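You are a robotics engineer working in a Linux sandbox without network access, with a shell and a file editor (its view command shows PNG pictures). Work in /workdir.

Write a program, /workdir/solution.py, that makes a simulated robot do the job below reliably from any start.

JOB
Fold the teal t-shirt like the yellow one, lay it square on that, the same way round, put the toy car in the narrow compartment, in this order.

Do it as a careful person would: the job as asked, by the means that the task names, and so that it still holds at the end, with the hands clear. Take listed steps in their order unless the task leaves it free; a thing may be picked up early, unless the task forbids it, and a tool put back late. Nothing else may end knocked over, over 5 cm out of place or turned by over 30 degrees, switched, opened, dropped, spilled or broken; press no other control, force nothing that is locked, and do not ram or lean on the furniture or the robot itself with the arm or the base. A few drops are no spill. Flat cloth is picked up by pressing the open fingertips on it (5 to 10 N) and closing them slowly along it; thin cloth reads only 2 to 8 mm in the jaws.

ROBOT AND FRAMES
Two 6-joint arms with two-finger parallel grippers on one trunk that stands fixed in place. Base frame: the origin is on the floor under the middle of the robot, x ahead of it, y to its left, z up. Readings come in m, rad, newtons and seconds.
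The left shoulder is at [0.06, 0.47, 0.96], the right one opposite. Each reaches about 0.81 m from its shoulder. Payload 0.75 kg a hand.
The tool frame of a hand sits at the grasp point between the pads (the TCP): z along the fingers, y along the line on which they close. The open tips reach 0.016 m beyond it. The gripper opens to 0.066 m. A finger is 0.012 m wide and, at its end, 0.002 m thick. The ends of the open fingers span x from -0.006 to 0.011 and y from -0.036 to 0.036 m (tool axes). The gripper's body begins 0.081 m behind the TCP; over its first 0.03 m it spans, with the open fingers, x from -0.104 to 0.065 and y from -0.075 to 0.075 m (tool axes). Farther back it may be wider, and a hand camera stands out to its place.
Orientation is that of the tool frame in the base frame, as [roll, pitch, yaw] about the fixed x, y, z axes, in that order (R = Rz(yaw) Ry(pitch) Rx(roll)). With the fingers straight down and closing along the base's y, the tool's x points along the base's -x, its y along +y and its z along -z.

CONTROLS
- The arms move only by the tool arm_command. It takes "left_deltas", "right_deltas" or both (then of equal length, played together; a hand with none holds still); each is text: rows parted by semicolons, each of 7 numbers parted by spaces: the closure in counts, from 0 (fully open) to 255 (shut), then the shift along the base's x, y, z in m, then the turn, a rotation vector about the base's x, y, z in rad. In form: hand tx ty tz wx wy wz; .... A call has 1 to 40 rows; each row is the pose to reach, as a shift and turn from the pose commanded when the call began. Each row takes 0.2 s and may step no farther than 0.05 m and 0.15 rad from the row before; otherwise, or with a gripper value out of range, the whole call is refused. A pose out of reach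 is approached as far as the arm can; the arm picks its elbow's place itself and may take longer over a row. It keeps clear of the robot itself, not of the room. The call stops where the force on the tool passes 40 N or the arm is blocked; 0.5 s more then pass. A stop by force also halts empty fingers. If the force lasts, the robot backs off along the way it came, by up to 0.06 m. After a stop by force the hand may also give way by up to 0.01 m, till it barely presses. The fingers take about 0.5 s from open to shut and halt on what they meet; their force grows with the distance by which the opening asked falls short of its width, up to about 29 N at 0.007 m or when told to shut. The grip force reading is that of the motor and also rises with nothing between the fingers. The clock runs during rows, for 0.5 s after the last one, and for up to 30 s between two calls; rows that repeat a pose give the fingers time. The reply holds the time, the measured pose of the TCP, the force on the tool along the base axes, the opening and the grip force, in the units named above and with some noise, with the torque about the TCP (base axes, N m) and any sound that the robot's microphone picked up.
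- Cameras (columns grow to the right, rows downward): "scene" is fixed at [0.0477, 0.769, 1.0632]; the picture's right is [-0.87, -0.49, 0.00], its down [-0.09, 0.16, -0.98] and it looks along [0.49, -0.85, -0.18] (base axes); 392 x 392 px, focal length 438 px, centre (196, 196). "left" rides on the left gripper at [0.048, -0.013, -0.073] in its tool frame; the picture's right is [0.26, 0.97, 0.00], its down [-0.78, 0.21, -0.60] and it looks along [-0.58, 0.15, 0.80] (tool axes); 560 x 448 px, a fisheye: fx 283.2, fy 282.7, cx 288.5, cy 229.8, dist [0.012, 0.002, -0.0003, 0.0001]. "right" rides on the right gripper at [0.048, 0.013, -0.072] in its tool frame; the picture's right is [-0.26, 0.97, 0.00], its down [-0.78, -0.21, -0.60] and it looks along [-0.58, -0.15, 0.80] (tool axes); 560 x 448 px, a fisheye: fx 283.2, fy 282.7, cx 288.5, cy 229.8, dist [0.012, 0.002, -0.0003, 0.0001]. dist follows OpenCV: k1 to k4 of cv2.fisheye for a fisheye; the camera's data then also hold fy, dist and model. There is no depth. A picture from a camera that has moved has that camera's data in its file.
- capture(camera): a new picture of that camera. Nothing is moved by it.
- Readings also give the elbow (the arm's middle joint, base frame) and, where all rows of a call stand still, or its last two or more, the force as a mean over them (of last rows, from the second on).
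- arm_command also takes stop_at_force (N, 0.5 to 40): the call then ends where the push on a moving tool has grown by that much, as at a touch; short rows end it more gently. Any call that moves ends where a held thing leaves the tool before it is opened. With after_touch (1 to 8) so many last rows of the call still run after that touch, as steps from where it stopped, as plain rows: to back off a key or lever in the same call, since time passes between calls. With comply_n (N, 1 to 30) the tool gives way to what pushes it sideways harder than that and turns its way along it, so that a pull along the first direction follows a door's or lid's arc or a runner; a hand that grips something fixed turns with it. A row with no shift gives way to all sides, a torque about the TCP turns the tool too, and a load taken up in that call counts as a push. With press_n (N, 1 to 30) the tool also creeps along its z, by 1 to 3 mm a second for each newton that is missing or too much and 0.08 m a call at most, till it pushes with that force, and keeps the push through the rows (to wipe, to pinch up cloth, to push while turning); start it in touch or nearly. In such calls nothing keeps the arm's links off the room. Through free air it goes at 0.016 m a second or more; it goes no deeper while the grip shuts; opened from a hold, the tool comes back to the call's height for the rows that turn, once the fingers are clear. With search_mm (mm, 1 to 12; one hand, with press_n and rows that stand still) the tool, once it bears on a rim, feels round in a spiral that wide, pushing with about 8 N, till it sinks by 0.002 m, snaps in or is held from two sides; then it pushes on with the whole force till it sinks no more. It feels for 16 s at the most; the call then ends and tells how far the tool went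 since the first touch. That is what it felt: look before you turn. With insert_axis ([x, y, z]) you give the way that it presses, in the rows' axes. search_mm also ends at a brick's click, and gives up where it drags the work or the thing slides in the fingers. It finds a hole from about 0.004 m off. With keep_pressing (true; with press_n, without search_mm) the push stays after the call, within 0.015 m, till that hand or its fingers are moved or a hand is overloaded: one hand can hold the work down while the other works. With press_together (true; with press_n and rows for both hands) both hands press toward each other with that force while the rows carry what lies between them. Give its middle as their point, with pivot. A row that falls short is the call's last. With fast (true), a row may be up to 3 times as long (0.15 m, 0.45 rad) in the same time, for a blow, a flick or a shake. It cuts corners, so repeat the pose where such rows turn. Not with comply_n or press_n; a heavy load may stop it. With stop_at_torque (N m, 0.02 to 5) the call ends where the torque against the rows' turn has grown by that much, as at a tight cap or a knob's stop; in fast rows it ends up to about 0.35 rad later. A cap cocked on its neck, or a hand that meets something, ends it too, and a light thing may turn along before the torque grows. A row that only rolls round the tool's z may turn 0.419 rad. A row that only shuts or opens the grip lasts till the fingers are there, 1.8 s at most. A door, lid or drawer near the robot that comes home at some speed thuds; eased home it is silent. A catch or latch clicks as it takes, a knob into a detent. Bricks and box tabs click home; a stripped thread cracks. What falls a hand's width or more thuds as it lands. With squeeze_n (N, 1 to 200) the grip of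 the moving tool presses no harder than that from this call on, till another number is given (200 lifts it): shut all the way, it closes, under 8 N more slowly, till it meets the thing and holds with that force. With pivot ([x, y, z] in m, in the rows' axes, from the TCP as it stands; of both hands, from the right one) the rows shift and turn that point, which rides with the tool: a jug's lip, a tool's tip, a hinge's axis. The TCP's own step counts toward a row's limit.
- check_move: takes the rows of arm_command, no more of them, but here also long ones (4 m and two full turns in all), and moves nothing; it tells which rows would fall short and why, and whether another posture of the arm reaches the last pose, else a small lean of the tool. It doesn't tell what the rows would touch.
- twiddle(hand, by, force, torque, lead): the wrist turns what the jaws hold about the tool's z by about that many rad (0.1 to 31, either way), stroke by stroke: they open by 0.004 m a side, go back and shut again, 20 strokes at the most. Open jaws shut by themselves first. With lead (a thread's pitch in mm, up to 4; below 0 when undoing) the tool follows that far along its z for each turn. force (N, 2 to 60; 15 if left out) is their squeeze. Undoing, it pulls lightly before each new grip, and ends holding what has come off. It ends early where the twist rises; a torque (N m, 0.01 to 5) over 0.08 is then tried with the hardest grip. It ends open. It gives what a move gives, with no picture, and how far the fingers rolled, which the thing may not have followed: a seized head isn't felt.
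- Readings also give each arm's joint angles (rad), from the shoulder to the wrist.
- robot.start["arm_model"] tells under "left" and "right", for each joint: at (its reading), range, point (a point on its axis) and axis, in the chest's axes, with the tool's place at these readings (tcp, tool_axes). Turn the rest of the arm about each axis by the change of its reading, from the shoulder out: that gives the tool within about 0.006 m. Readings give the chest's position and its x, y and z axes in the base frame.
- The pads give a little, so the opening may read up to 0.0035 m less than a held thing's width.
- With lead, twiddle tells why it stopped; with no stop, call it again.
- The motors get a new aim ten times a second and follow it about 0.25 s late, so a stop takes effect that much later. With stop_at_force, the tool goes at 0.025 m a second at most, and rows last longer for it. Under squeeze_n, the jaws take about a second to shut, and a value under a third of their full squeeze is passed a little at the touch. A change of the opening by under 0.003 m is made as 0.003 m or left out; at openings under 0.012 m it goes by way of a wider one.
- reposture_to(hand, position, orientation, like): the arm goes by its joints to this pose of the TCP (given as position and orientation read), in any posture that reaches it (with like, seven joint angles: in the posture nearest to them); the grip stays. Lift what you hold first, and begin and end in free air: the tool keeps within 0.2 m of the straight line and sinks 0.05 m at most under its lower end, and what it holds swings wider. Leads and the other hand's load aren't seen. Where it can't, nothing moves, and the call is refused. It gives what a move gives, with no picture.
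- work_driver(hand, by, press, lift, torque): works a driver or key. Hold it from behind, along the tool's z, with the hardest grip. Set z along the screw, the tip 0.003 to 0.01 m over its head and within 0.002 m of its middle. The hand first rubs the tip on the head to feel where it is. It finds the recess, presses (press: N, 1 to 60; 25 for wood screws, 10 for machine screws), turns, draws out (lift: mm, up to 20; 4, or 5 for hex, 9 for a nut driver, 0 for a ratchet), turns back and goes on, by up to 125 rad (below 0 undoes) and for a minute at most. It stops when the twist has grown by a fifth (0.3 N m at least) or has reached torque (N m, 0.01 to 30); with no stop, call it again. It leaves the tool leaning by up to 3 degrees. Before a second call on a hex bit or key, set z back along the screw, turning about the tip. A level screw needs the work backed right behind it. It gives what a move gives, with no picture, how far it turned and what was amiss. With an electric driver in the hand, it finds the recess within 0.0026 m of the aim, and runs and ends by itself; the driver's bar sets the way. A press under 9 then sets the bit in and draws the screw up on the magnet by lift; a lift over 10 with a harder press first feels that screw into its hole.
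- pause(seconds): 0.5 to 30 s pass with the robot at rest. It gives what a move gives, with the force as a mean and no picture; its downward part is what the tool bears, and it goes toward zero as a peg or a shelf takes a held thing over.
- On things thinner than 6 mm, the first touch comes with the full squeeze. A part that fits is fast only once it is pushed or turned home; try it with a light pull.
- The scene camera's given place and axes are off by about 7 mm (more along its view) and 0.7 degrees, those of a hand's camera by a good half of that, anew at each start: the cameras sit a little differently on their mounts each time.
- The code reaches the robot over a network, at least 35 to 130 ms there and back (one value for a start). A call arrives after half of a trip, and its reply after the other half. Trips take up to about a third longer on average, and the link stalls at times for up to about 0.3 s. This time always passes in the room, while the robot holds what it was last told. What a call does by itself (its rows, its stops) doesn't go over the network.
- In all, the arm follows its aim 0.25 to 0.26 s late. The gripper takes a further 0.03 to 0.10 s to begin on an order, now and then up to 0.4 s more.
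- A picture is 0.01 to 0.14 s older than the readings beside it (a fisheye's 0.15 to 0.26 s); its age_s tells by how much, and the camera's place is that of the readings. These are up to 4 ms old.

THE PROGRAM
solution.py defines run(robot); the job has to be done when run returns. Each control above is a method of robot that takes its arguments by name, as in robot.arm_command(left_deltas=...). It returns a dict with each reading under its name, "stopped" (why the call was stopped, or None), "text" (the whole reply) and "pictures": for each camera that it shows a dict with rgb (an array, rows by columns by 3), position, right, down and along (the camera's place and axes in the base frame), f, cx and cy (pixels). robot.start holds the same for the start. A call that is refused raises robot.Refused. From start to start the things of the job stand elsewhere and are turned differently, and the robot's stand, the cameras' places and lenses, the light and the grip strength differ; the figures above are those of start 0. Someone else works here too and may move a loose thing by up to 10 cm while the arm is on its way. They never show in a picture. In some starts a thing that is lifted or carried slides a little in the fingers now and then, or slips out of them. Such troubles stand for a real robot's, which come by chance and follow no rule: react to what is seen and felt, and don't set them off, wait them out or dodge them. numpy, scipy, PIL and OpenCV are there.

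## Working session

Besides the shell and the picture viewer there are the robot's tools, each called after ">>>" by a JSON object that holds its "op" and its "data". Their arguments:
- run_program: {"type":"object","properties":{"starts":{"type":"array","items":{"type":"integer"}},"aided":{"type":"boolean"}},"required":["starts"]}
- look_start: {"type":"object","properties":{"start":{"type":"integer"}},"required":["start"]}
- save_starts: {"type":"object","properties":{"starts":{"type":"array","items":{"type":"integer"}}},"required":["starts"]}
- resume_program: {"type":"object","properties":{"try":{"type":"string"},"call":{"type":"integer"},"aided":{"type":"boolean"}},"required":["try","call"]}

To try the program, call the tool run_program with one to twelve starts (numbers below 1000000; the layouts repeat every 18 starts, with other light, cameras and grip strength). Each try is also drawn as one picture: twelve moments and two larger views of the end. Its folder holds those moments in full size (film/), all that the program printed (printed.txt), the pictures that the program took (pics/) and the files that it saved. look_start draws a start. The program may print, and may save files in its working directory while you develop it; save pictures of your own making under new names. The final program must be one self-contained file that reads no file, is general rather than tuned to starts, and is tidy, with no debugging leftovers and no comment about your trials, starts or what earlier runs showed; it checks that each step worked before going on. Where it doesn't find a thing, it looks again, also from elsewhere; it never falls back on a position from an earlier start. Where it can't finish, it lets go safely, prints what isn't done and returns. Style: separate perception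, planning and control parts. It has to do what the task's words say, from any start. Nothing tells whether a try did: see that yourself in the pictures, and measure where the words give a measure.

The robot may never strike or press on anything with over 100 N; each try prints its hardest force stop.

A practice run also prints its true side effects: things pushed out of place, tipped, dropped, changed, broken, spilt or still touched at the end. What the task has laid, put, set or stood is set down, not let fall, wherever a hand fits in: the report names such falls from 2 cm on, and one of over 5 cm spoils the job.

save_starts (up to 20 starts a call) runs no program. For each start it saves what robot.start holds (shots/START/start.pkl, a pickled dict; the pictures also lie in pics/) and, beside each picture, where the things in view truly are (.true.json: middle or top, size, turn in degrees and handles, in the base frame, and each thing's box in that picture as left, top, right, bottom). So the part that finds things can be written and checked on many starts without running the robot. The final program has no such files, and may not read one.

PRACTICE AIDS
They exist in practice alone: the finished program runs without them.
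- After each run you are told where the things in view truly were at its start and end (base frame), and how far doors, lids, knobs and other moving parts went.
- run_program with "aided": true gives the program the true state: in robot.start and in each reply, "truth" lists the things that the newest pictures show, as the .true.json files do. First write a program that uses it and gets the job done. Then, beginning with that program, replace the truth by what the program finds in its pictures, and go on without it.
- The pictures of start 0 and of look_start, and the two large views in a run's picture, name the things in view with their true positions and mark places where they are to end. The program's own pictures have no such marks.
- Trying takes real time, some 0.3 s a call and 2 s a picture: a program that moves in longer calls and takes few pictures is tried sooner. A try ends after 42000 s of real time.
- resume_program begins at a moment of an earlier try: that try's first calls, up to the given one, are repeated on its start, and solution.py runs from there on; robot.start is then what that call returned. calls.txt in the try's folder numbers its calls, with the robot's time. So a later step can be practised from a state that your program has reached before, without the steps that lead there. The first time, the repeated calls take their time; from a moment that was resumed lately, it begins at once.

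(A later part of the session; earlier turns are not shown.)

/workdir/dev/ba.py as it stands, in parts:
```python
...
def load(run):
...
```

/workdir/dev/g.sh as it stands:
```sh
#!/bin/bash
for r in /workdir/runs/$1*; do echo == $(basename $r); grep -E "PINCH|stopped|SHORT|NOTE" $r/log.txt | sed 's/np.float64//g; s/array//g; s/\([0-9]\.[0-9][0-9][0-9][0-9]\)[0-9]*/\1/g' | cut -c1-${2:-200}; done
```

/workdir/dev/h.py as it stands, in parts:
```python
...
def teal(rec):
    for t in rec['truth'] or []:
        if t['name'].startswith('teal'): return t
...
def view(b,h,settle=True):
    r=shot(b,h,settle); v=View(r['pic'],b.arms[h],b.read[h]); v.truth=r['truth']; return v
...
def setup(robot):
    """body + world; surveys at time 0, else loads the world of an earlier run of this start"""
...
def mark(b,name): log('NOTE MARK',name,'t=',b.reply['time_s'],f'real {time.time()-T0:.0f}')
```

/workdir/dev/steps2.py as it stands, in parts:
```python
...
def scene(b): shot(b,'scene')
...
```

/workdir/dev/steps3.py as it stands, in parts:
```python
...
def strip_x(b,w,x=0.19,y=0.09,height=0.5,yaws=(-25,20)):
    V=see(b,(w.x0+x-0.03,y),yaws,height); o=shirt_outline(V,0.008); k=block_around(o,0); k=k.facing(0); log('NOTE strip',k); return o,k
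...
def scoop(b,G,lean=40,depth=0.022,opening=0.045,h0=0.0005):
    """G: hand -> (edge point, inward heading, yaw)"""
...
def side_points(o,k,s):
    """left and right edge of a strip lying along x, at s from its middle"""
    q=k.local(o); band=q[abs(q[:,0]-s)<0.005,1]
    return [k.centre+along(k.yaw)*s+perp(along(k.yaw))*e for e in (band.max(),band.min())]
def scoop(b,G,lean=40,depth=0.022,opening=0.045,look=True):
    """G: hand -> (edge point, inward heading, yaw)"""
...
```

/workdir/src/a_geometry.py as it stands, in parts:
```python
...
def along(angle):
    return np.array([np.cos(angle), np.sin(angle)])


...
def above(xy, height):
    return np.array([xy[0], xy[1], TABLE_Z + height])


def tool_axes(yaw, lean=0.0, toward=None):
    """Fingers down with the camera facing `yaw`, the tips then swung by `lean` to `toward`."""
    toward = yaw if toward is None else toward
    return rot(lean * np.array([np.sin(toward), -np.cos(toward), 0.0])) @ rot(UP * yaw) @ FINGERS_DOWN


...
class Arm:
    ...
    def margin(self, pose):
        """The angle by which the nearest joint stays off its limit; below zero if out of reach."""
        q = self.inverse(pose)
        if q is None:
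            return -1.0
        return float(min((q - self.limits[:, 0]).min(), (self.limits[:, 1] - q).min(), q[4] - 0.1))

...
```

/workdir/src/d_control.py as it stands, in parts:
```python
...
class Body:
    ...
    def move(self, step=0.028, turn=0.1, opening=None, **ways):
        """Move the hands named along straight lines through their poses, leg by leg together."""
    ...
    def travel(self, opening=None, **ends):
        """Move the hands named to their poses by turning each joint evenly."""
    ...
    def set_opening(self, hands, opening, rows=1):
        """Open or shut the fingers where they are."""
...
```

```bash
cd /workdir; cat src/a_geometry.py src/c_planning.py src/d_control.py
```

```text
"""Fold the teal t-shirt, lay it on the yellow one and put the toy car in the narrow compartment."""
import itertools
from collections import namedtuple

import cv2
import numpy as np
from scipy import ndimage
from scipy.optimize import least_squares, minimize
from scipy.spatial import cKDTree
from scipy.spatial.transform import Rotation

# =====================================================================================
# Geometry
# =====================================================================================

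HANDS = ("left", "right")
TABLE_Z = 0.74
TIP = 0.016                     # the fingertips lie this far beyond the TCP
FULL_OPENING = 0.066
UP = np.array([0.0, 0.0, 1.0])
FINGERS_DOWN = np.diag([-1.0, 1.0, -1.0])
rad = np.radians

Pose = namedtuple("Pose", "tip R")      # the point between the fingertips and the tool's axes


class Failure(Exception):
    """A step that could not be done."""


def unit(v):
    v = np.asarray(v, float)
    return v / max(np.linalg.norm(v), 1e-12)


def rot(w):
    return cv2.Rodrigues(np.asarray(w, float).reshape(3, 1))[0]


def rotvec(R):
    return Rotation.from_matrix(R).as_rotvec()


def nearest_rotation(M):
    u, _, v = np.linalg.svd(M)
    return u @ v


def wrap(angle):
    return (angle + np.pi) % (2 * np.pi) - np.pi


def heading(v):
    return float(np.arctan2(v[1], v[0]))


def along(angle):
    return np.array([np.cos(angle), np.sin(angle)])


def perp(v):
    return np.array([-v[1], v[0]])


def dist(a, b):
    return float(np.linalg.norm(np.asarray(a, float) - b))


def above(xy, height):
    return np.array([xy[0], xy[1], TABLE_Z + height])


def tool_axes(yaw, lean=0.0, toward=None):
    """Fingers down with the camera facing `yaw`, the tips then swung by `lean` to `toward`."""
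    toward = yaw if toward is None else toward
    return rot(lean * np.array([np.sin(toward), -np.cos(toward), 0.0])) @ rot(UP * yaw) @ FINGERS_DOWN


def between(a, b, t):
    return Pose(a.tip + t * (b.tip - a.tip), rot(t * rotvec(b.R @ a.R.T)) @ a.R)


class Arm:
    """Kinematics of one arm, and the errors between its readings and its true pose."""

    LINK_MASSES = (0.8, 0.8, 0.9)

    def __init__(self, model, chest):
        real = [0, 1, 3, 4, 5, 6]
        self.q0 = np.array(model["at"])[real]
        self.limits = np.array(model["range"])[real]
        self.points = np.array(model["point"])[real] + chest
        self.axes = np.array([unit(a) for a in np.array(model["axis"])[real]])
        self.p0 = np.array(model["tcp"]) + chest
        self.R0 = nearest_rotation(np.array(model["tool_axes"]).T)
        self.shoulder = self.points[1]
        upper = self.points[2] - self.points[1]
        self.lengths = (np.linalg.norm(upper), dist(self.points[4], self.points[2]),
                        dist(self.p0, self.points[4]))
        self.sign = np.sign(self.axes[0, 2])
        self.bend = np.arctan2(upper[:2] @ along(self.sign * self.q0[0]), upper[2]) - self.q0[1]
        self.limits[2, 0] = self.bend + 0.1
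        self.errors = np.zeros(18)      # joint offsets, joint sags, camera turn, camera shift

    def frames(self, q):
        """Points on the joints' axes, these axes, and the TCP's place and axes."""
        R, t, points, axes = np.eye(3), np.zeros(3), [], []
        for point, axis, angle in zip(self.points, self.axes, q - self.q0):
            points.append(R @ point + t)
            axes.append(R @ axis)
            turn = rot(axis * angle)
            t, R = R @ (point - turn @ point) + t, R @ turn
        return np.array(points), np.array(axes), R @ self.p0 + t, R @ self.R0

    def forward(self, q):
        p, R = self.frames(q)[2:]
        return Pose(p + TIP * R[:, 2], R)

    def inverse(self, pose):
        l1, l2, l3 = self.lengths
        z = pose.R[:, 2]
        wrist = pose.tip - (l3 + TIP) * z - self.shoulder
        swing, reach = heading(wrist), np.linalg.norm(wrist)
        if not 0.05 < reach < l1 + l2:
            return None
        upper = (np.arctan2(np.hypot(*wrist[:2]), wrist[2])
                 - np.arccos((l1 ** 2 + reach ** 2 - l2 ** 2) / (2 * l1 * reach)))
        lower = upper + np.pi - np.arccos((l1 ** 2 + l2 ** 2 - reach ** 2) / (2 * l1 * l2))
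        side = np.append(perp(along(swing)), 0.0)
        forearm = np.append(along(swing) * np.sin(lower), np.cos(lower))
        hinge = unit(np.cross(forearm, z))
        return np.array([
            self.sign * swing, upper - self.bend, lower - upper + self.bend,
            self.sign * np.arctan2(np.cross(side, hinge) @ forearm, side @ hinge),
            np.arccos(np.clip(forearm @ z, -1, 1)),
            self.sign * np.arctan2(np.cross(hinge, pose.R[:, 1]) @ z, hinge @ pose.R[:, 1])])

    def margin(self, pose):
        """The angle by which the nearest joint stays off its limit; below zero if out of reach."""
        q = self.inverse(pose)
        if q is None:
            return -1.0
        return float(min((q - self.limits[:, 0]).min(), (self.limits[:, 1] - q).min(), q[4] - 0.1))

    def gravity_torque(self, q):
        points, axes, _, R = self.frames(q)
        centres = [(points[1] + points[2]) / 2, (points[2] + points[4]) / 2, points[4] + 0.09 * R[:, 2]]
        torque = np.zeros(6)
        for centre, mass, last in zip(centres, self.LINK_MASSES, (1, 2, 5)):
            moments = np.cross(centre - points[:last + 1], -9.81 * mass * UP)
            torque[:last + 1] += (moments * axes[:last + 1]).sum(1)
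        return torque

    def joint_error(self, q):
        return self.errors[:6] + self.errors[6:12] * self.gravity_torque(q)

    def true_pose(self, read):
        q = self.inverse(read)
        return read if q is None else self.forward(q + self.joint_error(q))

    def bearing(self, point):
        return heading(np.asarray(point)[:2] - self.shoulder[:2])

    def radius(self, point):
        return dist(np.asarray(point)[:2], self.shoulder[:2])


class Camera:
    """A picture with the place and the lens of its camera."""

    def __init__(self, picture):
        self.rgb = picture["rgb"]
        self.p = np.array(picture["position"], float)
        self.R = nearest_rotation(np.array([picture["right"], picture["down"], picture["along"]]).T)
        self.focal = np.array([picture["f"], picture.get("fy", picture["f"])])
        self.centre = np.array([picture["cx"], picture["cy"]])
        self.k = np.array(picture["dist"]) if "dist" in picture else None

    def stretch(self, angle):
        a2 = angle * angle
        return 1 + a2 * (self.k[0] + a2 * (self.k[1] + a2 * (self.k[2] + a2 * self.k[3])))

    def project(self, points):
        local = (np.asarray(points, float) - self.p) @ self.R
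        if self.k is None:
            return local[..., :2] / np.maximum(local[..., 2:], 1e-6) * self.focal + self.centre
        off_axis = np.hypot(local[..., 0], local[..., 1])
        angle = np.arctan2(off_axis, local[..., 2])
        scale = angle * self.stretch(angle) / np.maximum(off_axis, 1e-9)
        return local[..., :2] * scale[..., None] * self.focal + self.centre

    def own_rays(self, pixels):
        m = (np.asarray(pixels, float) - self.centre) / self.focal
        bent = np.maximum(np.linalg.norm(m, axis=-1), 1e-9)
        angle = np.arctan(bent)
        if self.k is not None:
            for _ in range(6):
                angle = bent / self.stretch(angle)
        return np.concatenate([m * (np.sin(angle) / bent)[..., None], np.cos(angle)[..., None]], -1)

    def rays(self, pixels):
        return self.own_rays(pixels) @ self.R.T

    def on_plane(self, pixels, z):
        d = self.rays(pixels)
        return self.p + d * ((z - self.p[2]) / d[..., 2])[..., None]
# =====================================================================================
# Planning
# =====================================================================================

HAND_HULL = np.array([(x, y, -0.097) for x, y in (
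    (0.065, 0.0), (0.065, 0.04), (0.065, -0.04), (0.035, 0.075), (0.035, -0.075),
    (-0.04, 0.075), (-0.04, -0.075), (-0.104, 0.03), (-0.104, -0.03))] + [(0.01, 0.0, -0.05)])
GOOD_MARGIN = 0.15


def clearance(pose, obstacles):
    """How far the gripper's body stays off the table and off these blocks."""
    points = pose.tip + HAND_HULL @ pose.R.T
    gaps = [np.maximum(points[:, 2] - block.top, block.distance(points)).min() for block in obstacles]
    return min(gaps + [points[:, 2].min() - TABLE_Z])


def reaching(arm, tip, yaw, toward=None, least=0.0):
    """The pose at `tip` that leans least, toward the arm's bearing unless told otherwise."""
    tip = np.asarray(tip, float)
    toward = arm.bearing(tip) if toward is None else toward
    most = 50 + 400 * np.clip(tip[2] - TABLE_Z - 0.04, 0, 0.15)
    poses = [Pose(tip, tool_axes(yaw, lean, toward)) for lean in np.arange(least, rad(most), rad(2))]
    return max(poses, key=lambda pose: min(arm.margin(pose), GOOD_MARGIN))


def pinching(arm, place, yaw, height=0.0):
    """The pose for a pinch: it leans only so that both fingertips stay level."""
    toward = yaw if np.cos(yaw - arm.bearing(place)) > 0 else yaw + np.pi
    R = reaching(arm, above(place, height - 0.012), yaw, toward).R
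    lower_corner = -0.006 * np.clip(R[2, 0] / 0.15, -1, 1) * R[:, 0]
    return Pose(above(place, height) - lower_corner, R)


def viewing(arm, target, height, yaw):
    """A pose whose camera sees the target from that height, clear of the fingers."""
    wanted = np.asarray(target)[:2] - along(yaw) * (0.25 * height - 0.048)
    tip = above(arm.shoulder[:2] + unit(wanted - arm.shoulder[:2]) * np.clip(arm.radius(wanted), 0.25, 0.56),
                height - 0.089)
    return reaching(arm, tip, yaw, least=np.arctan2(max(arm.radius(wanted) - 0.56, 0), height))


def from_the_side(arm, point):
    """The tool's axes for taking hanging cloth at a point: as level as the arm allows."""
    def worth(option):
        R = tool_axes(arm.bearing(point) + option[0], option[1])
        margin = min(arm.margin(Pose(point + ahead * R[:, 2], R)) for ahead in (-0.08, 0.02))
        return 20 * min(margin, 0.25) + option[1] - 0.2 * abs(option[0] + 0.1)

    turn, lean = max(itertools.product(rad(np.arange(-40, 41, 10)), rad(np.arange(40, 81, 5))), key=worth)
    return tool_axes(arm.bearing(point) + turn, lean)
# =====================================================================================
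# Control
# =====================================================================================

ROW_SHIFT, ROW_TURN, ROWS_PER_CALL = 0.048, 0.145, 40
SHUT = 0.0


class Slipped(Failure):
    """What a hand held has left its fingers."""


class Body:
    """Moves the hands in true coordinates, and keeps the newest readings."""

    def __init__(self, robot, model=None):
        self.robot = robot
        chest = np.array(robot.start["chest position"])
        model = model or robot.start["arm_model"]
        self.arms = {h: Arm(model[h], chest) for h in HANDS}
        self.take(robot.start)
        self.opening = {h: self.width[h] if self.width[h] > 0.012 else SHUT for h in HANDS}
        self.holding = {h: False for h in HANDS}
        self.sent, self.aim, self.lag = {}, {}, {}
        for hand in HANDS:
            self.restart(hand)

    def take(self, reply):
        self.reply, self.read, self.width, self.grip_force = reply, {}, {}, {}
        for hand in HANDS:
            R = Rotation.from_euler("xyz", reply[hand + "_orientation"]).as_matrix()
            self.read[hand] = Pose(np.array(reply[hand + "_position"]) + TIP * R[:, 2], R)
            self.width[hand] = reply[hand + "_width"]
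            self.grip_force[hand] = reply[hand + "_finger_force"]

    def restart(self, hand):
        """Go on from the measured pose, which the robot takes as its command after a stop."""
        self.sent[hand], self.aim[hand] = self.read[hand], self.pose(hand)
        self.lag[hand] = np.zeros(6)

    def pose(self, hand):
        return self.arms[hand].true_pose(self.read[hand])

    def commands(self, hand, path):
        """The poses to command for a true path: joint errors and friction are allowed for."""
        arm, lag, poses = self.arms[hand], self.lag[hand], []
        before = arm.inverse(self.aim[hand])
        for pose in path:
            q = arm.inverse(pose)
            if q is None:
                raise Failure(f"the {hand} arm does not reach {np.round(pose.tip, 2)}")
            step = q - (q if before is None else before)
            lifting = np.array([0.004, 0.0042 * abs(arm.gravity_torque(q)[1]), 0.014, 0.004, 0.005, 0.005])
            lowering = np.array([0.004, 0.0, 0.002, 0.004, 0.003, 0.005])
            lag = np.clip(lag + 4 * step, -lifting, lowering)
            poses.append((arm.forward(q - arm.joint_error(q) + lag), lag))
            before = q
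        return poses

    def play(self, paths, openings=None):
        """Run equally long true paths, one for each hand named, with an opening for each pose."""
        count = len(next(iter(paths.values())))
        openings = {h: (openings or {}).get(h, [self.opening[h]] * count) for h in paths}
        done, stops = 0, 0
        while done < count:
            rest = {h: paths[h][done:] for h in paths}
            commands = {h: self.commands(h, rest[h]) for h in paths}
            rows, index = {h: [] for h in paths}, []
            last = dict(self.sent)
            for i in range(count - done):
                parts = max(rows_needed(last[h], commands[h][i][0]) for h in paths)
                if index and len(index) + parts > ROWS_PER_CALL:
                    break
                for h in paths:
                    rows[h] += [(between(last[h], commands[h][i][0], (k + 1) / parts), openings[h][done + i])
                                for k in range(parts)]
                    last[h] = commands[h][i][0]
                index += [i] * parts
            reply = self.robot.arm_command(**{h + "_deltas": row_text(self.sent[h], rows[h]) for h in paths})
            self.take(reply)
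            reached = index[-1]
            if reply["stopped"]:
                reached = index[min(stop_row(reply["stopped"], len(index)), len(index)) - 1]
            for h in paths:
                self.sent[h], self.lag[h] = commands[h][reached]
                self.aim[h], self.opening[h] = rest[h][reached], openings[h][done + reached]
            trace(self, paths)
            if not reply["stopped"]:
                done += reached + 1
                continue
            for h in paths:
                self.restart(h)
            self.check_holds()
            stops += 1
            if stops > 3:
                raise Failure("an arm is blocked: " + reply["stopped"])
            done += reached
        self.check_holds()

    def check_holds(self):
        lost = [h for h in HANDS if self.holding[h] and self.width[h] < EMPTY_WIDTH]
        for hand in lost:
            self.holding[hand] = False
        if lost:
            raise Slipped(f"the {' and the '.join(lost)} hand lost its hold")

    def move(self, step=0.028, turn=0.1, opening=None, **ways):
        """Move the hands named along straight lines through their poses, leg by leg together."""
        ways = {h: [way] if isinstance(way, Pose) else list(way) for h, way in ways.items()}
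        paths, at = {h: [] for h in ways}, dict(self.aim)
        for leg in zip(*ways.values()):
            ends = dict(zip(ways, leg))
            count = max(rows_needed(at[h], ends[h], step, turn) for h in ways)
            for h in ways:
                paths[h] += [between(at[h], ends[h], (i + 1) / count) for i in range(count)]
            at.update(ends)
        self.play(paths, None if opening is None else {h: [opening] * len(paths[h]) for h in ways})

    def travel(self, opening=None, **ends):
        """Move the hands named to their poses by turning each joint evenly."""
        spans = {}
        for h, end in ends.items():
            spans[h] = self.arms[h].inverse(self.aim[h]), self.arms[h].inverse(end)
            if spans[h][0] is None or self.arms[h].margin(end) < 0:
                raise Failure(f"the {h} arm does not reach {np.round(end.tip, 2)}")
        count = 1
        for h, (a, b) in spans.items():
            coarse = [self.arms[h].forward(a + (b - a) * t) for t in np.linspace(0, 1, 7)]
            count = max(count, max(rows_needed(p, q, 0.04 / 6, 0.125 / 6) for p, q in zip(coarse, coarse[1:])))
        paths = {h: [self.arms[h].forward(a + (b - a) * (i + 1) / count) for i in range(count)]
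                 for h, (a, b) in spans.items()}
        self.play(paths, None if opening is None else {h: [opening] * count for h in ends})

    def set_opening(self, hands, opening, rows=1):
        """Open or shut the fingers where they are."""
        paths = {h: [Pose(self.aim[h].tip + UP * 0.0002 * (i % 2 - 1), self.aim[h].R) for i in range(rows + 1)]
                 for h in hands}
        ramps = {h: list(np.linspace(self.opening[h], opening, rows + 1)[1:]) + [opening] for h in hands}
        for hand in hands:
            self.holding[hand] = False
        self.play(paths, ramps)


EMPTY_WIDTH = 0.0007


def rows_needed(a, b, shift=ROW_SHIFT, turn=ROW_TURN):
    travel = max(dist(a.tip, b.tip), dist(tcp(a), tcp(b)))
    return int(max(np.ceil(travel / shift), np.ceil(np.linalg.norm(rotvec(b.R @ a.R.T)) / turn), 1))


def tcp(pose):
    return pose.tip - TIP * pose.R[:, 2]


def row_text(origin, rows):
    lines = []
    for pose, opening in rows:
        closure = int(round(255 * np.clip(1 - opening / FULL_OPENING, 0, 1)))
        change = np.r_[tcp(pose) - tcp(origin), rotvec(pose.R @ origin.R.T)]
        lines.append(f"{closure} " + " ".join(f"{x:.5f}" for x in change))
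    return "; ".join(lines)


def stop_row(text, default):
    words = str(text).split()
    numbers = [b for a, b in zip(words, words[1:]) if a == "row" and b.rstrip(":;,").isdigit()]
    return int(numbers[0].rstrip(":;,")) if numbers else default
```

```bash
cd /workdir; N=400 dev/v.sh 4 "1:t[0.53,0.12,0.23,0.75]" "2:c[0,100,292]" "3:c[56,0,448]" "4:c[56,0,448]" "5:c[0,100,292]" "6:c[0,100,292]" "7:c[0,100,292]" "9:t[0.46,0.12,0.16,0.755]"; cat dev/v.sh dev/crop.py
```

```text
== 042_start0
NOTE world Table(near=(0.3345), far=(1.0124), left=(0.4715)) -0.05
NOTE MARK setup t= 121.9 real 85
NOTE strip Block(centre=([0.5453, 0.1347]), yaw=(-0.1009), size=([0.3883, 0.1773]), top=0)
NOTE points [([0.4108, 0.2375]), ([0.3943, 0.0743])]
NOTE scoop margins [0.61, 0.19]
NOTE table {'left': (0.0002), 'right': (0.0043)}
PINCH scoop left 0.0032 [0.4071 0.2174 0.7439]
PINCH scoop right 0.0044 [0.3964 0.0956 0.7499]
NOTE margins {'left': [0.66, 0.78, 0.86], 'right': [0.31, 0.48, 0.55]}
NOTE T 0.1131 {'left': 0.0027, 'right': 0.0042}
NOTE margins {'left': [0.94, 0.84, 0.6], 'right': [0.57, 0.47, 0.17]}
NOTE margins {'left': [0.43, 0.39], 'right': [0.2, 0.1]}
NOTE MARK flipped t= 157.7 real 311
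NOTE strip Block(centre=([0.4767, 0.1327]), yaw=(-0.1115), size=([0.1928, 0.2495]), top=0)
  shot 0 left truth [[0.737, 0.164, 0.749], [0.711, 0.101, 0.752], [0.459, 0.189, 0.747], [0.462, 0.151, 0.776]] [0.37, 0.159, 0.742] 0.54 0.782
  shot 1 left truth [[0.737, 0.164, 0.749], [0.711, 0.101, 0.752], [0.459, 0.189, 0.747], [0.462, 0.151, 0.776]] [0.37, 0.159, 0.742] 0.54 0.782
  shot 2 scene truth [[0.737, 0.164, 0.749], [0.711, 0.101, 0.752], [0.459, 0.189, 0.747], [0.463, 0.149, 0.777]] [0.37, 0.159, 0.742] 0.53 0.781
  shot 3 left truth [[0.737, 0.165, 0.749], [0.711, 0.101, 0.752], [0.448, 0.187, 0.747], [0.455, 0.156, 0.778]] [0.372, 0.161, 0.745] 0.53 0.781
  shot 4 right truth [[0.737, 0.165, 0.749], [0.711, 0.101, 0.752], [0.448, 0.187, 0.747], [0.455, 0.156, 0.778]] [0.372, 0.161, 0.745] 0.53 0.781
  shot 5 scene truth [[0.57, 0.17, 0.749], [0.549, 0.102, 0.752], [0.394, 0.149, 0.873], [0.411, 0.169, 0.828]] [0.326, 0.137, 0.925] 0.38 0.934
  shot 6 scene truth [[0.571, 0.174, 0.749], [0.551, 0.099, 0.754], [0.49, 0.076, 0.759], [0.474, 0.193, 0.765]] [0.509, 0.124, 0.848] 0.31 0.882
  shot 7 scene truth [[0.575, 0.179, 0.75], [0.55, 0.099, 0.752], [0.489, 0.077, 0.748], [0.471, 0.195, 0.758]] [0.548, 0.12, 0.755] 0.34 0.781
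  shot 8 left truth [[0.576, 0.176, 0.75], [0.552, 0.093, 0.752], [0.493, 0.072, 0.749], [0.472, 0.193, 0.758]] [0.552, 0.116, 0.751] 0.35 0.783
  shot 9 left truth [[0.576, 0.176, 0.75], [0.552, 0.093, 0.752], [0.493, 0.072, 0.749], [0.472, 0.193, 0.758]] [0.552, 0.116, 0.751] 0.35 0.783
#!/bin/bash
# latest run: notes + crops
cd /workdir; r=$(ls runs | tail -1 | cut -c1-3); dev/g.sh $r; grep shot runs/${r}_*/log.txt | cut -c1-200; python3 dev/crop.py $r "$@"
"""python3 dev/crop.py RUN spec... ; spec: id:t[cx,cy,half,z] top view, id:c[x0,y0,size] crop of raw"""
from tv import *
L=pickle.load(open(runpath(sys.argv[1])+'/log.pkl','rb')); ims=[]; lab=[]; N=int(os.environ.get('N',385))
for s in sys.argv[3:]:
    i,k=s.split(':')
    if int(i)>=len(L): continue
    r=L[int(i)]; a=eval(k[1:])
    if k[0]=='t': im=topview(r,grid(a[0]-a[2],a[0]+a[2],a[1]-a[2],a[1]+a[2],2*a[2]/N,a[3]))
    else: im=cv2.resize(bgr(r['pic']['rgb'])[a[1]:a[1]+a[2],a[0]:a[0]+a[2]],(N,N),interpolation=cv2.INTER_CUBIC)
    ims.append(im[:N,:N]); lab.append(i)
montage(ims,int(sys.argv[2]),'/workdir/dev/t.png',1,lab)
```

View /workdir/dev/t.png

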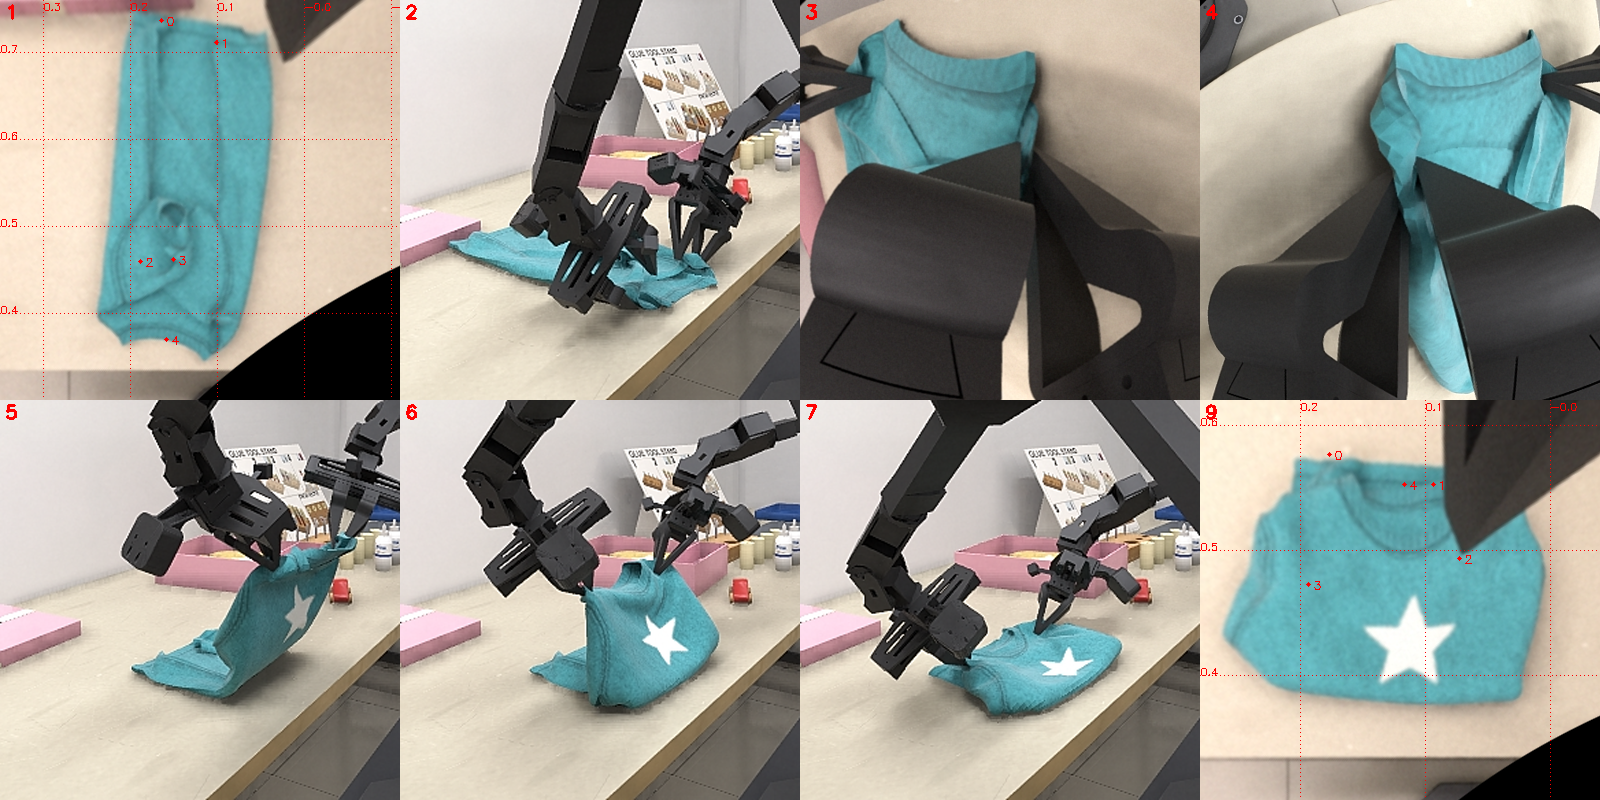

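```bash
cd /workdir; cat >> dev/steps3.py <<'EOF'
def collar_flip(b,w,inset=0.05,top=0.07,lean=40,back=0.125):
    o,k=strip_x(b,w,y=0.13,yaws=(-25,)); u=along(k.yaw); P=side_points(o,k,inset-k.size[0]/2); log('NOTE points',P)
    A=(k.yaw-np.pi/2,k.yaw+np.pi/2); Y=(k.yaw,k.yaw)
    scoop(b,{h:(p,a,y) for h,p,a,y in zip(HANDS,P,A,Y)},look=False)
    p=[q+along(a)*0.018 for q,a in zip(P,A)]; side=np.array([0,-0.02])
    def pose(h,tip,yaw,a,g):
        opts=[Pose(tip,tool_axes(yaw,rad(ln),a+g*rad(sw))) for sw in range(0,50,5) for ln in (lean,lean+5,lean+10)]
        return max(opts,key=lambda P:min(b.arms[h].margin(P),0.1))
    def go(legs):
        W={h:[pose(h,above(q+u*s+side*(s!=0),z),y+g*rad(t)*m,a,g) for s,z,t in legs] for h,q,y,a,g,m in zip(HANDS,p,Y,A,(1,-1),(0.94,0.8))}
        log('NOTE margins',{h:[round(b.arms[h].margin(x),2) for x in W[h]] for h in W}); b.move(step=0.025,turn=0.13,**W)
    go([(0,0.02,0),(0.015-back,0.025,0),(-back,top-0.01,50),(0.01-back,top,100)]); scene(b); c=np.mean(teal(SHOTS[-1])['own_corners'][:2],0)
    T=(c[:2]-p[1])@u-inset+0.005; log('NOTE T',T,b.width)
    go([(0.05-back,top,150),(0.11-back,top,180)]); scene(b); go([(T-0.07,top-0.01,180)]); scene(b); go([(T-0.02,0.045,180),(T,0.025,180)]); scene(b)
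    view(b,'left',False); view(b,'right',False)
    b.set_opening(list(HANDS),0.04,3); scene(b); view(b,'left',False); view(b,'right',False)
    b.move(step=0.015,**{h:[Pose(b.aim[h].tip-b.aim[h].R[:,2]*0.04,b.aim[h].R),Pose(b.aim[h].tip-b.aim[h].R[:,2]*0.05+UP*0.08,b.aim[h].R)] for h in HANDS}); scene(b); b.travel(right=PARK)
EOF
cat > solution.py <<'EOF'
import sys; sys.path.insert(0,'/workdir/dev')
from steps3 import *
def run(robot):
    b,w=setup(robot); mark(b,'setup')
    collar_flip(b,w); mark(b,'flipped')
    strip_x(b,w,0.14,0.11,0.35,yaws=(20,))
EOF
```

```text
(no output)
```

>>> {"op": "resume_program", "data": {"try": "041_start0", "call": 63, "aided": true}}

```text
start 0: the program ran to its end; ended at 162 s after 27 calls; force stops 0; side effects: none; picture: runs/043_start0/film.png
truly, at the start (base frame, m): teal t-shirt middle [0.573, 0.34, 0.762], its own corners (two of the hem, then the upper outer ends) [[0.488, 0.322, 0.742], [0.578, 0.256, 0.741], [0.635, 0.278, 0.741], [0.464, 0.392, 0.741]], the middle of its top edge [0.634, 0.346, 0.742], 26% lying open; toy car middle [0.475, -0.253, 0.759], turned 115.0 degrees
truly, at the end (base frame, m): teal t-shirt middle [0.498, 0.111, 0.755], its own corners (two of the hem, then the upper outer ends) [[0.587, 0.169, 0.75], [0.568, 0.092, 0.752], [0.458, 0.101, 0.745], [0.454, 0.154, 0.745]], the middle of its top edge [0.581, 0.104, 0.748], 28% lying open; toy car middle [0.475, -0.253, 0.759], turned 115.0 degrees; small glue bottle middle [0.485, -0.52, 0.793], turned -90.0 degrees; round paste brush middle [0.396, -0.554, 0.757], turned 0.0 degrees; spare roller sleeve middle [0.563, -0.495, 0.77], turned 90.0 degrees; pink gift box middle [0.721, -0.301, 0.774],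 turned -82.0 degrees
```

```bash
cd /workdir; N=400 dev/v.sh 4 "1:c[0,120,272]" "2:c[0,120,272]" "3:c[0,120,272]" "4:c[0,120,272]" "5:c[56,0,448]" "6:c[56,0,448]" "7:c[0,120,272]"  "8:c[56,0,448]" "9:c[56,0,448]" "10:c[0,120,272]" "11:t[0.5,0.11,0.16,0.755]" | cut -c1-170
```

```text
== 043_start0
NOTE world Table(near=(0.3345), far=(1.0124), left=(0.4715)) -0.05
NOTE MARK setup t= 121.9 real 11
NOTE strip Block(centre=([0.5679, 0.1328]), yaw=(-0.1010), size=([0.3426, 0.1775]), top=0)
NOTE points [([0.4561, 0.2321]), ([0.439 , 0.0633])]
NOTE scoop margins [0.52, 0.11]
NOTE table {'left': (-0.0003), 'right': (0.0036)}
PINCH scoop left 0.0053 [0.4522 0.2077 0.7459]
PINCH scoop right 0.0047 [0.4388 0.0866 0.75  ]
NOTE margins {'left': [0.55, 0.59, 0.61, 0.63], 'right': [0.2, 0.25, 0.27, 0.3]}
NOTE T 0.0709 {'left': 0.0047, 'right': 0.0046}
NOTE margins {'left': [0.68, 0.55], 'right': [0.38, 0.32]}
NOTE margins {'left': [0.54], 'right': [0.11]}
NOTE margins {'left': [0.46, 0.38], 'right': [0.19, 0.1]}
NOTE MARK flipped t= 155.4 real 245
NOTE strip Block(centre=([0.5078, 0.1107]), yaw=(-0.0625), size=([0.1869, 0.2025]), top=0)
  shot 0 left truth [[0.737, 0.164, 0.749], [0.711, 0.101, 0.752], [0.459, 0.189, 0.747], [0.462, 0.151, 0.776]] [0.37, 0.159, 0.742] 0.54 0.782
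  shot 1 scene truth [[0.573, 0.171, 0.749], [0.553, 0.104, 0.752], [0.357, 0.157, 0.779], [0.395, 0.161, 0.771]] [0.305, 0.137, 0.786] 0.42 0.85
  shot 2 scene truth [[0.573, 0.171, 0.749], [0.555, 0.1, 0.754], [0.412, 0.123, 0.745], [0.412, 0.168, 0.745]] [0.498, 0.125, 0.783] 0.31 0.832
  shot 3 scene truth [[0.573, 0.171, 0.749], [0.555, 0.1, 0.754], [0.415, 0.121, 0.745], [0.413, 0.167, 0.745]] [0.513, 0.124, 0.772] 0.3 0.823
  shot 4 scene truth [[0.584, 0.174, 0.748], [0.569, 0.098, 0.753], [0.457, 0.107, 0.745], [0.454, 0.157, 0.746]] [0.579, 0.113, 0.751] 0.27 0.79
  shot 5 left truth [[0.584, 0.175, 0.748], [0.569, 0.098, 0.753], [0.457, 0.107, 0.745], [0.454, 0.157, 0.746]] [0.579, 0.113, 0.751] 0.27 0.79
  shot 6 right truth [[0.584, 0.175, 0.748], [0.569, 0.098, 0.753], [0.457, 0.107, 0.745], [0.454, 0.157, 0.746]] [0.579, 0.113, 0.751] 0.27 0.79
  shot 7 scene truth [[0.585, 0.175, 0.75], [0.569, 0.098, 0.752], [0.459, 0.103, 0.745], [0.453, 0.156, 0.745]] [0.581, 0.11, 0.748] 0.28 0.787
  shot 8 left truth [[0.585, 0.175, 0.75], [0.569, 0.098, 0.752], [0.459, 0.103, 0.745], [0.453, 0.156, 0.745]] [0.581, 0.11, 0.748] 0.28 0.787
  shot 9 right truth [[0.585, 0.175, 0.75], [0.569, 0.098, 0.752], [0.459, 0.103, 0.745], [0.453, 0.156, 0.745]] [0.581, 0.11, 0.748] 0.28 0.787
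  shot 10 scene truth [[0.587, 0.169, 0.75], [0.568, 0.092, 0.752], [0.458, 0.101, 0.745], [0.454, 0.154, 0.745]] [0.581, 0.104, 0.748] 0.28 0.789
  shot 11 left truth [[0.587, 0.169, 0.75], [0.568, 0.092, 0.752], [0.458, 0.101, 0.745], [0.454, 0.154, 0.745]] [0.581, 0.104, 0.748] 0.28 0.789
```

View /workdir/dev/t.png

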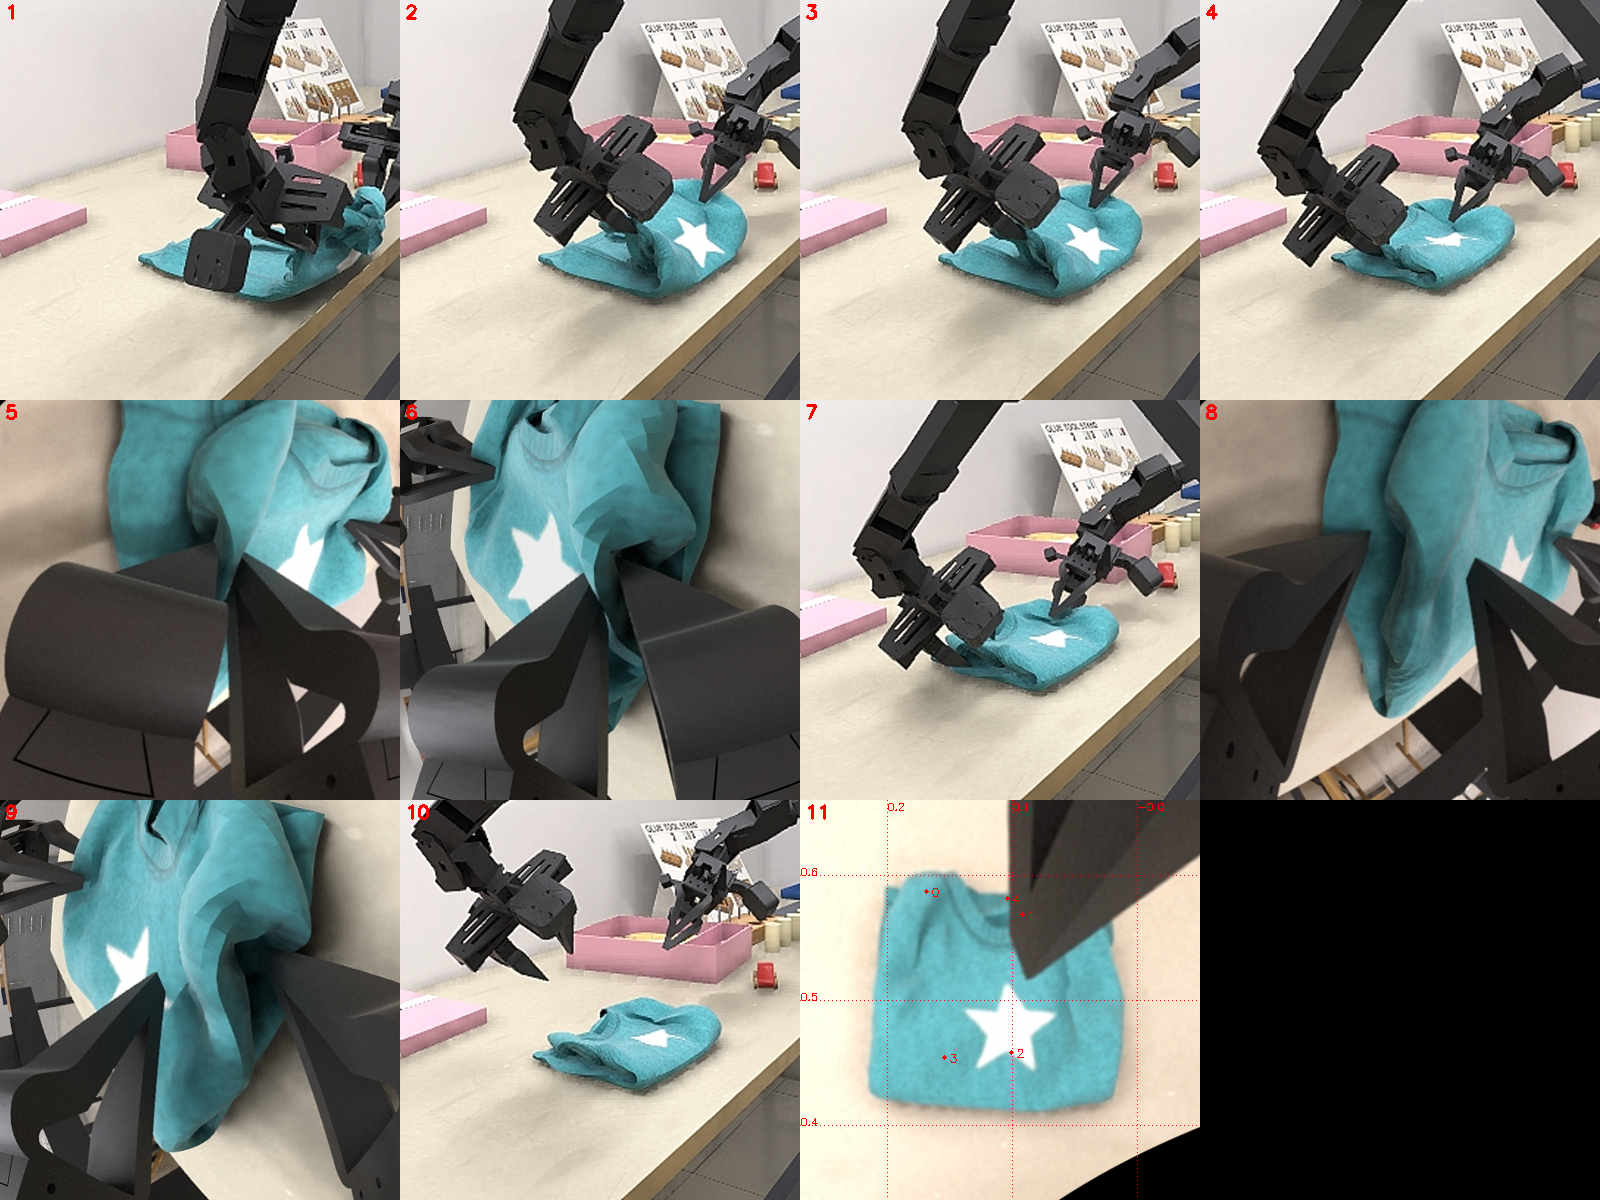

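```bash
cd /workdir; grep -l "NOTE out" runs/*/log.txt; cat dev/layouts.py; cat dev/g.sh; cat dev/mv.py | head -20; python3 - <<'EOF'
import json,glob
f=sorted(glob.glob('/workdir/shots/0/pics/*right.true.json')+glob.glob('/workdir/shots/0/*right.true.json'))
for x in f[:1]:
    for t in json.load(open(x)) if isinstance(json.load(open(x)),list) else json.load(open(x)).get('things',[]): print(t)
EOF
```

```text
runs/031_start0/log.txt
# start: (table dx, dy, box x,y,yaw, yellow x,y, car x,y,yaw)
LAY={0:(0,0,.721,-.301,-82,.754,-.296,.475,-.253,115),1:(0,0,.728,-.281,-63,.757,-.265,.458,-.415,60),2:(-.05,.05,.627,-.289,-92,.659,-.289,.421,-.144,-91),
3:(-.1,0,.611,-.28,-75,.643,-.271,.376,-.192,142),4:(0,0,.706,-.244,-77,.738,-.236,.389,-.154,9),5:(-.1,.1,.529,-.096,-106,.56,-.104,.296,-.196,-85),
6:(-.1,-.1,.558,-.356,-107,.59,-.364,.308,-.358,-95),7:(-.05,-.05,.656,-.389,-96,.689,-.392,.398,-.285,3),8:(0,0,.669,-.237,-106,.7,-.245,.412,-.225,-106),
9:(-.05,-.05,.614,-.278,-66,.643,-.263,.353,-.347,-115),10:(0,.1,.635,-.203,-82,.668,-.198,.399,-.311,84),11:(.05,-.05,.722,-.316,-116,.752,-.33,.444,-.375,-73),
12:(-.1,0,.63,-.196,-87,.663,-.193,.289,-.329,-179),13:(0,0,.708,-.233,-117,.738,-.247,.447,-.27,84),14:(-.1,0,.625,-.302,-99,.657,-.306,.348,-.358,-56),
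15:(-.1,0,.613,-.245,-106,.645,-.253,.338,-.162,-149),16:(-.1,.1,.434,-.104,-90,.467,-.103,.401,-.311,64),17:(-.05,-.15,.609,-.352,-83,.641,-.347,.38,-.346,-87)}
if __name__=='__main__':
    from h import *
    ims=[]; k=300
    px=lambda p:(int((0.65-p[1])*k),int((1.0-p[0])*k))
    def rect(im,c,yaw,sx,sy,col):
        u=along(d(yaw)); P=[np.array(c)+u*a*sx/2+perp(u)*b*sy/2 for a,b in ((1,1),(1,-1),(-1,-1),(-1,1))]; cv2.polylines(im,[np.array([px(p) for p in P])],True,col,2)
    for s,(dx,dy,bx,by,byaw,yx,yy,cx,cy,cyaw) in LAY.items():
        im=np.full((260,370,3),255,np.uint8)
        cv2.rectangle(im,px((0.335+dx,0.47+dy)),px((0.98+dx,-0.8)),(200,220,230),-1)
        rect(im,(0.865+dx,0.29+dy),2,.226,.322,(200,100,255)); rect(im,(bx,by),byaw,.216,.312,(200,100,255)); rect(im,(yx,yy),byaw,.18,.2,(0,200,200)); rect(im,(cx,cy),cyaw,.074,.041,(0,0,255))
        for p in ((.563,-.495),(.485,-.52)): cv2.circle(im,px((p[0]+dx,p[1]+dy)),6,(90,90,90),-1)
        for y in (0.47,-0.47):
            for r in (0.595,0.70): cv2.circle(im,px((0.06,y)),int(r*k),(255,0,0) if y>0 else (0,150,0),1)
        cv2.line(im,px((0.2,0)),px((1,0)),(0,0,0),1)
        ims.append(im)
    montage(ims,5,'/workdir/dev/t.png',1,list(LAY))
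#!/bin/bash
for r in /workdir/runs/$1*; do echo == $(basename $r); grep -E "PINCH|stopped|SHORT|NOTE" $r/log.txt | sed 's/np.float64//g; s/array//g; s/\([0-9]\.[0-9][0-9][0-9][0-9]\)[0-9]*/\1/g' | cut -c1-${2:-200}; done
"""multi-run view: python3 dev/mv.py RUN ids(-1,r2..) cols scale [starts] ; top views relative to the bench"""
from tv import *
runs=sorted([p for a in sys.argv[1].split(',') for p in glob.glob(f'/workdir/runs/{a}*')],key=lambda p:(p.split('/')[-1][:3],int(p.split('start')[-1])))
if len(sys.argv)>5: runs=[p for p in runs if p.split('start')[-1] in sys.argv[5].split(',')]
from layouts import LAY
ims=[]; lab=[]; k=float(sys.argv[4])
for p in runs:
    s=int(p.split('start')[-1]); dx=LAY[s%18][0]; y0={5:0.09,16:0.04}.get(s%18,-0.05)
    if not os.path.exists(p+'/log.pkl'): continue
    L=pickle.load(open(p+'/log.pkl','rb'))
    G=grid(0.26+dx,0.76+dx,y0-0.1,y0+0.5,0.00125/k,0.745)
    for i in sys.argv[2].split(','):
        raw=i.startswith('r'); i=int(i.lstrip('r'))
        if not -len(L)<=i<len(L): ims.append(np.zeros((10,10,3),np.uint8)); lab.append(''); continue
        r=L[i]
        if raw or r['side']=='scene':
            im=bgr(r['pic']['rgb']); f=min(G.shape[0]/im.shape[0],G.shape[1]/im.shape[1]); im=cv2.resize(im,None,fx=f,fy=f,interpolation=cv2.INTER_AREA)
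        else: im=topview(r,G)
        ims.append(im); lab.append(f"{p.split('/')[-1].replace('_start',':')}:{i}")
montage(ims,min(len(ims),int(sys.argv[3])),'/workdir/dev/t.png',1,lab)
{'name': 'teal t-shirt', 'centre': [0.573, 0.34, 0.762], 'corners': [[0.453, 0.385, 0.742], [0.508, 0.263, 0.747], [0.656, 0.263, 0.753], [0.649, 0.397, 0.744]], 'top_z': 0.8, 'own_corners': [[0.488, 0.322, 0.742], [0.578, 0.256, 0.741], [0.635, 0.278, 0.741], [0.464, 0.392, 0.741]], 'lies_open': 0.26, 'neck': [0.634, 0.346, 0.742], 'box': [518, 119, 591, 203]}
{'name': 'toy car', 'centre': [0.475, -0.253, 0.759], 'size': [0.074, 0.041, 0.038], 'yaw': 115.0, 'tilt': 0, 'foot_top_z': [0.74, 0.778], 'box': [240, 208, 281, 245]}
```

```bash
cd /workdir; python3 dev/layouts.py >/dev/null 2>&1 || (cd dev; python3 layouts.py); cp dev/t.png dev/u.png; dev/g.sh 031; ls runs/031_start0/pics | tr '\n' ' '; python3 - <<'EOF'
import json,glob
seen=set()
for x in sorted(glob.glob('/workdir/shots/*/pics/*.true.json')):
    for t in json.load(open(x)):
        if 'yellow' in t['name'] or 'pile' in t['name']:
            if len(seen)<2: print(x,t); seen.add(x)
EOF
```

```text
== 031_start0
NOTE world Table(near=(0.3345), far=(1.0124), left=(0.4715)) -0.05
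NOTE MARK setup t= 77.7 real 239
NOTE lie Lie(origin=([ 0.4158, -0.0516]), angle=(0.0240), fit=0.9843)
NOTE edge -1 [ 8  4  0 -1 -4  0  5  0 -3 -1 -4 -3 -2 -2 -1  0  1  2  3  6]
NOTE corners Corner(place=([ 0.5493, -0.0613]), inward=([-0.7084,  0.7058]), sharpness=(1.5090)) Corner(place=([0.6395, 0.2312]), inward=([-0.9316, -0.3634]), sharpness=(1.6230))
PINCH left [0.6335 0.2289 0.7422] at [0.6314 0.2268 0.7419] 0.004 7.6
PINCH right [ 0.542  -0.046   0.7421] at [ 0.54   -0.0407  0.7462] 0.0025 5.8
NOTE flaps [(0.1129), 0.033]
NOTE margins {'left': [0.16, 0.26, 0.5, 0.59], 'right': [0.17, 0.18, 0.17, 0.16]}
NOTE margins {'left': [0.67, 0.67, 0.64], 'right': [0.17, 0.15, 0.18]}
NOTE MARK fold2 t= 103.3 real 348
NOTE strip Block(centre=([0.4177, 0.1283]), yaw=(1.6734), size=([0.3959, 0.1747]), top=0)
PINCH left [ 0.4428 -0.0577  0.743 ] at [ 0.4449 -0.0562  0.7442] 0.0046 3.7
NOTE MARK fold3 t= 132.1 real 502
NOTE packet Block(centre=([0.4092, 0.2347]), yaw=(1.6539), size=([0.1906, 0.1846]), top=0)
NOTE shift 0.03
NOTE packet Block(centre=([0.4142, 0.1854]), yaw=(1.6586), size=([0.1923, 0.182 ]), top=0)
NOTE shift 0.0
  t=157.8 (578s) right tip=[0.4306 0.1084 0.7672] e=[  1.  -19.5   4.9] eR=[ 0.5  0.1 -1.1] w=0.0644 gf=0.0 F=[13.1, 15.5, -3.3] stopped in row 7 (right hand): the force on the tool passed its limit a
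PINCH crease 0.0078 [0.4315 0.1276 0.7564]
NOTE MARK grasp t= 163.4 real 641
NOTE out 0.0799
  t=170.8 (762s) right tip=[ 0.8263 -0.2842  0.984 ] e=[-8.3  0.1  6.9] eR=[-1.1  5.2  0.9] w=0.0068 gf=11.1 F=[-9.2, -3.2, 0.7]  SHORT s far as the arm can: row 10 (row 10: the arm is stretched; shor
NOTE MARK laid t= 185.2 real 844
056_left.json 056_left.png 060_left.json 060_left.png 075_left.json 075_left.png 079_left.json 079_left.png 086_scene.json 086_scene.png 093_left.json 093_left.png 097_left.json 097_left.png 105_left.json 105_left.png 108_left.json 108_left.png 113_scene.json 113_scene.png 116_scene.json 116_scene.png 118_scene.json 118_scene.png 120_scene.json 120_scene.png 122_scene.json 122_scene.png 124_scene.json 124_scene.png 129_right.json 129_right.png 133_right.json 133_right.png 134_scene.json 134_scene.png Traceback (most recent call last):
  File "<stdin>", line 5, in <module>
TypeError: string indices must be integers, not 'str'
```

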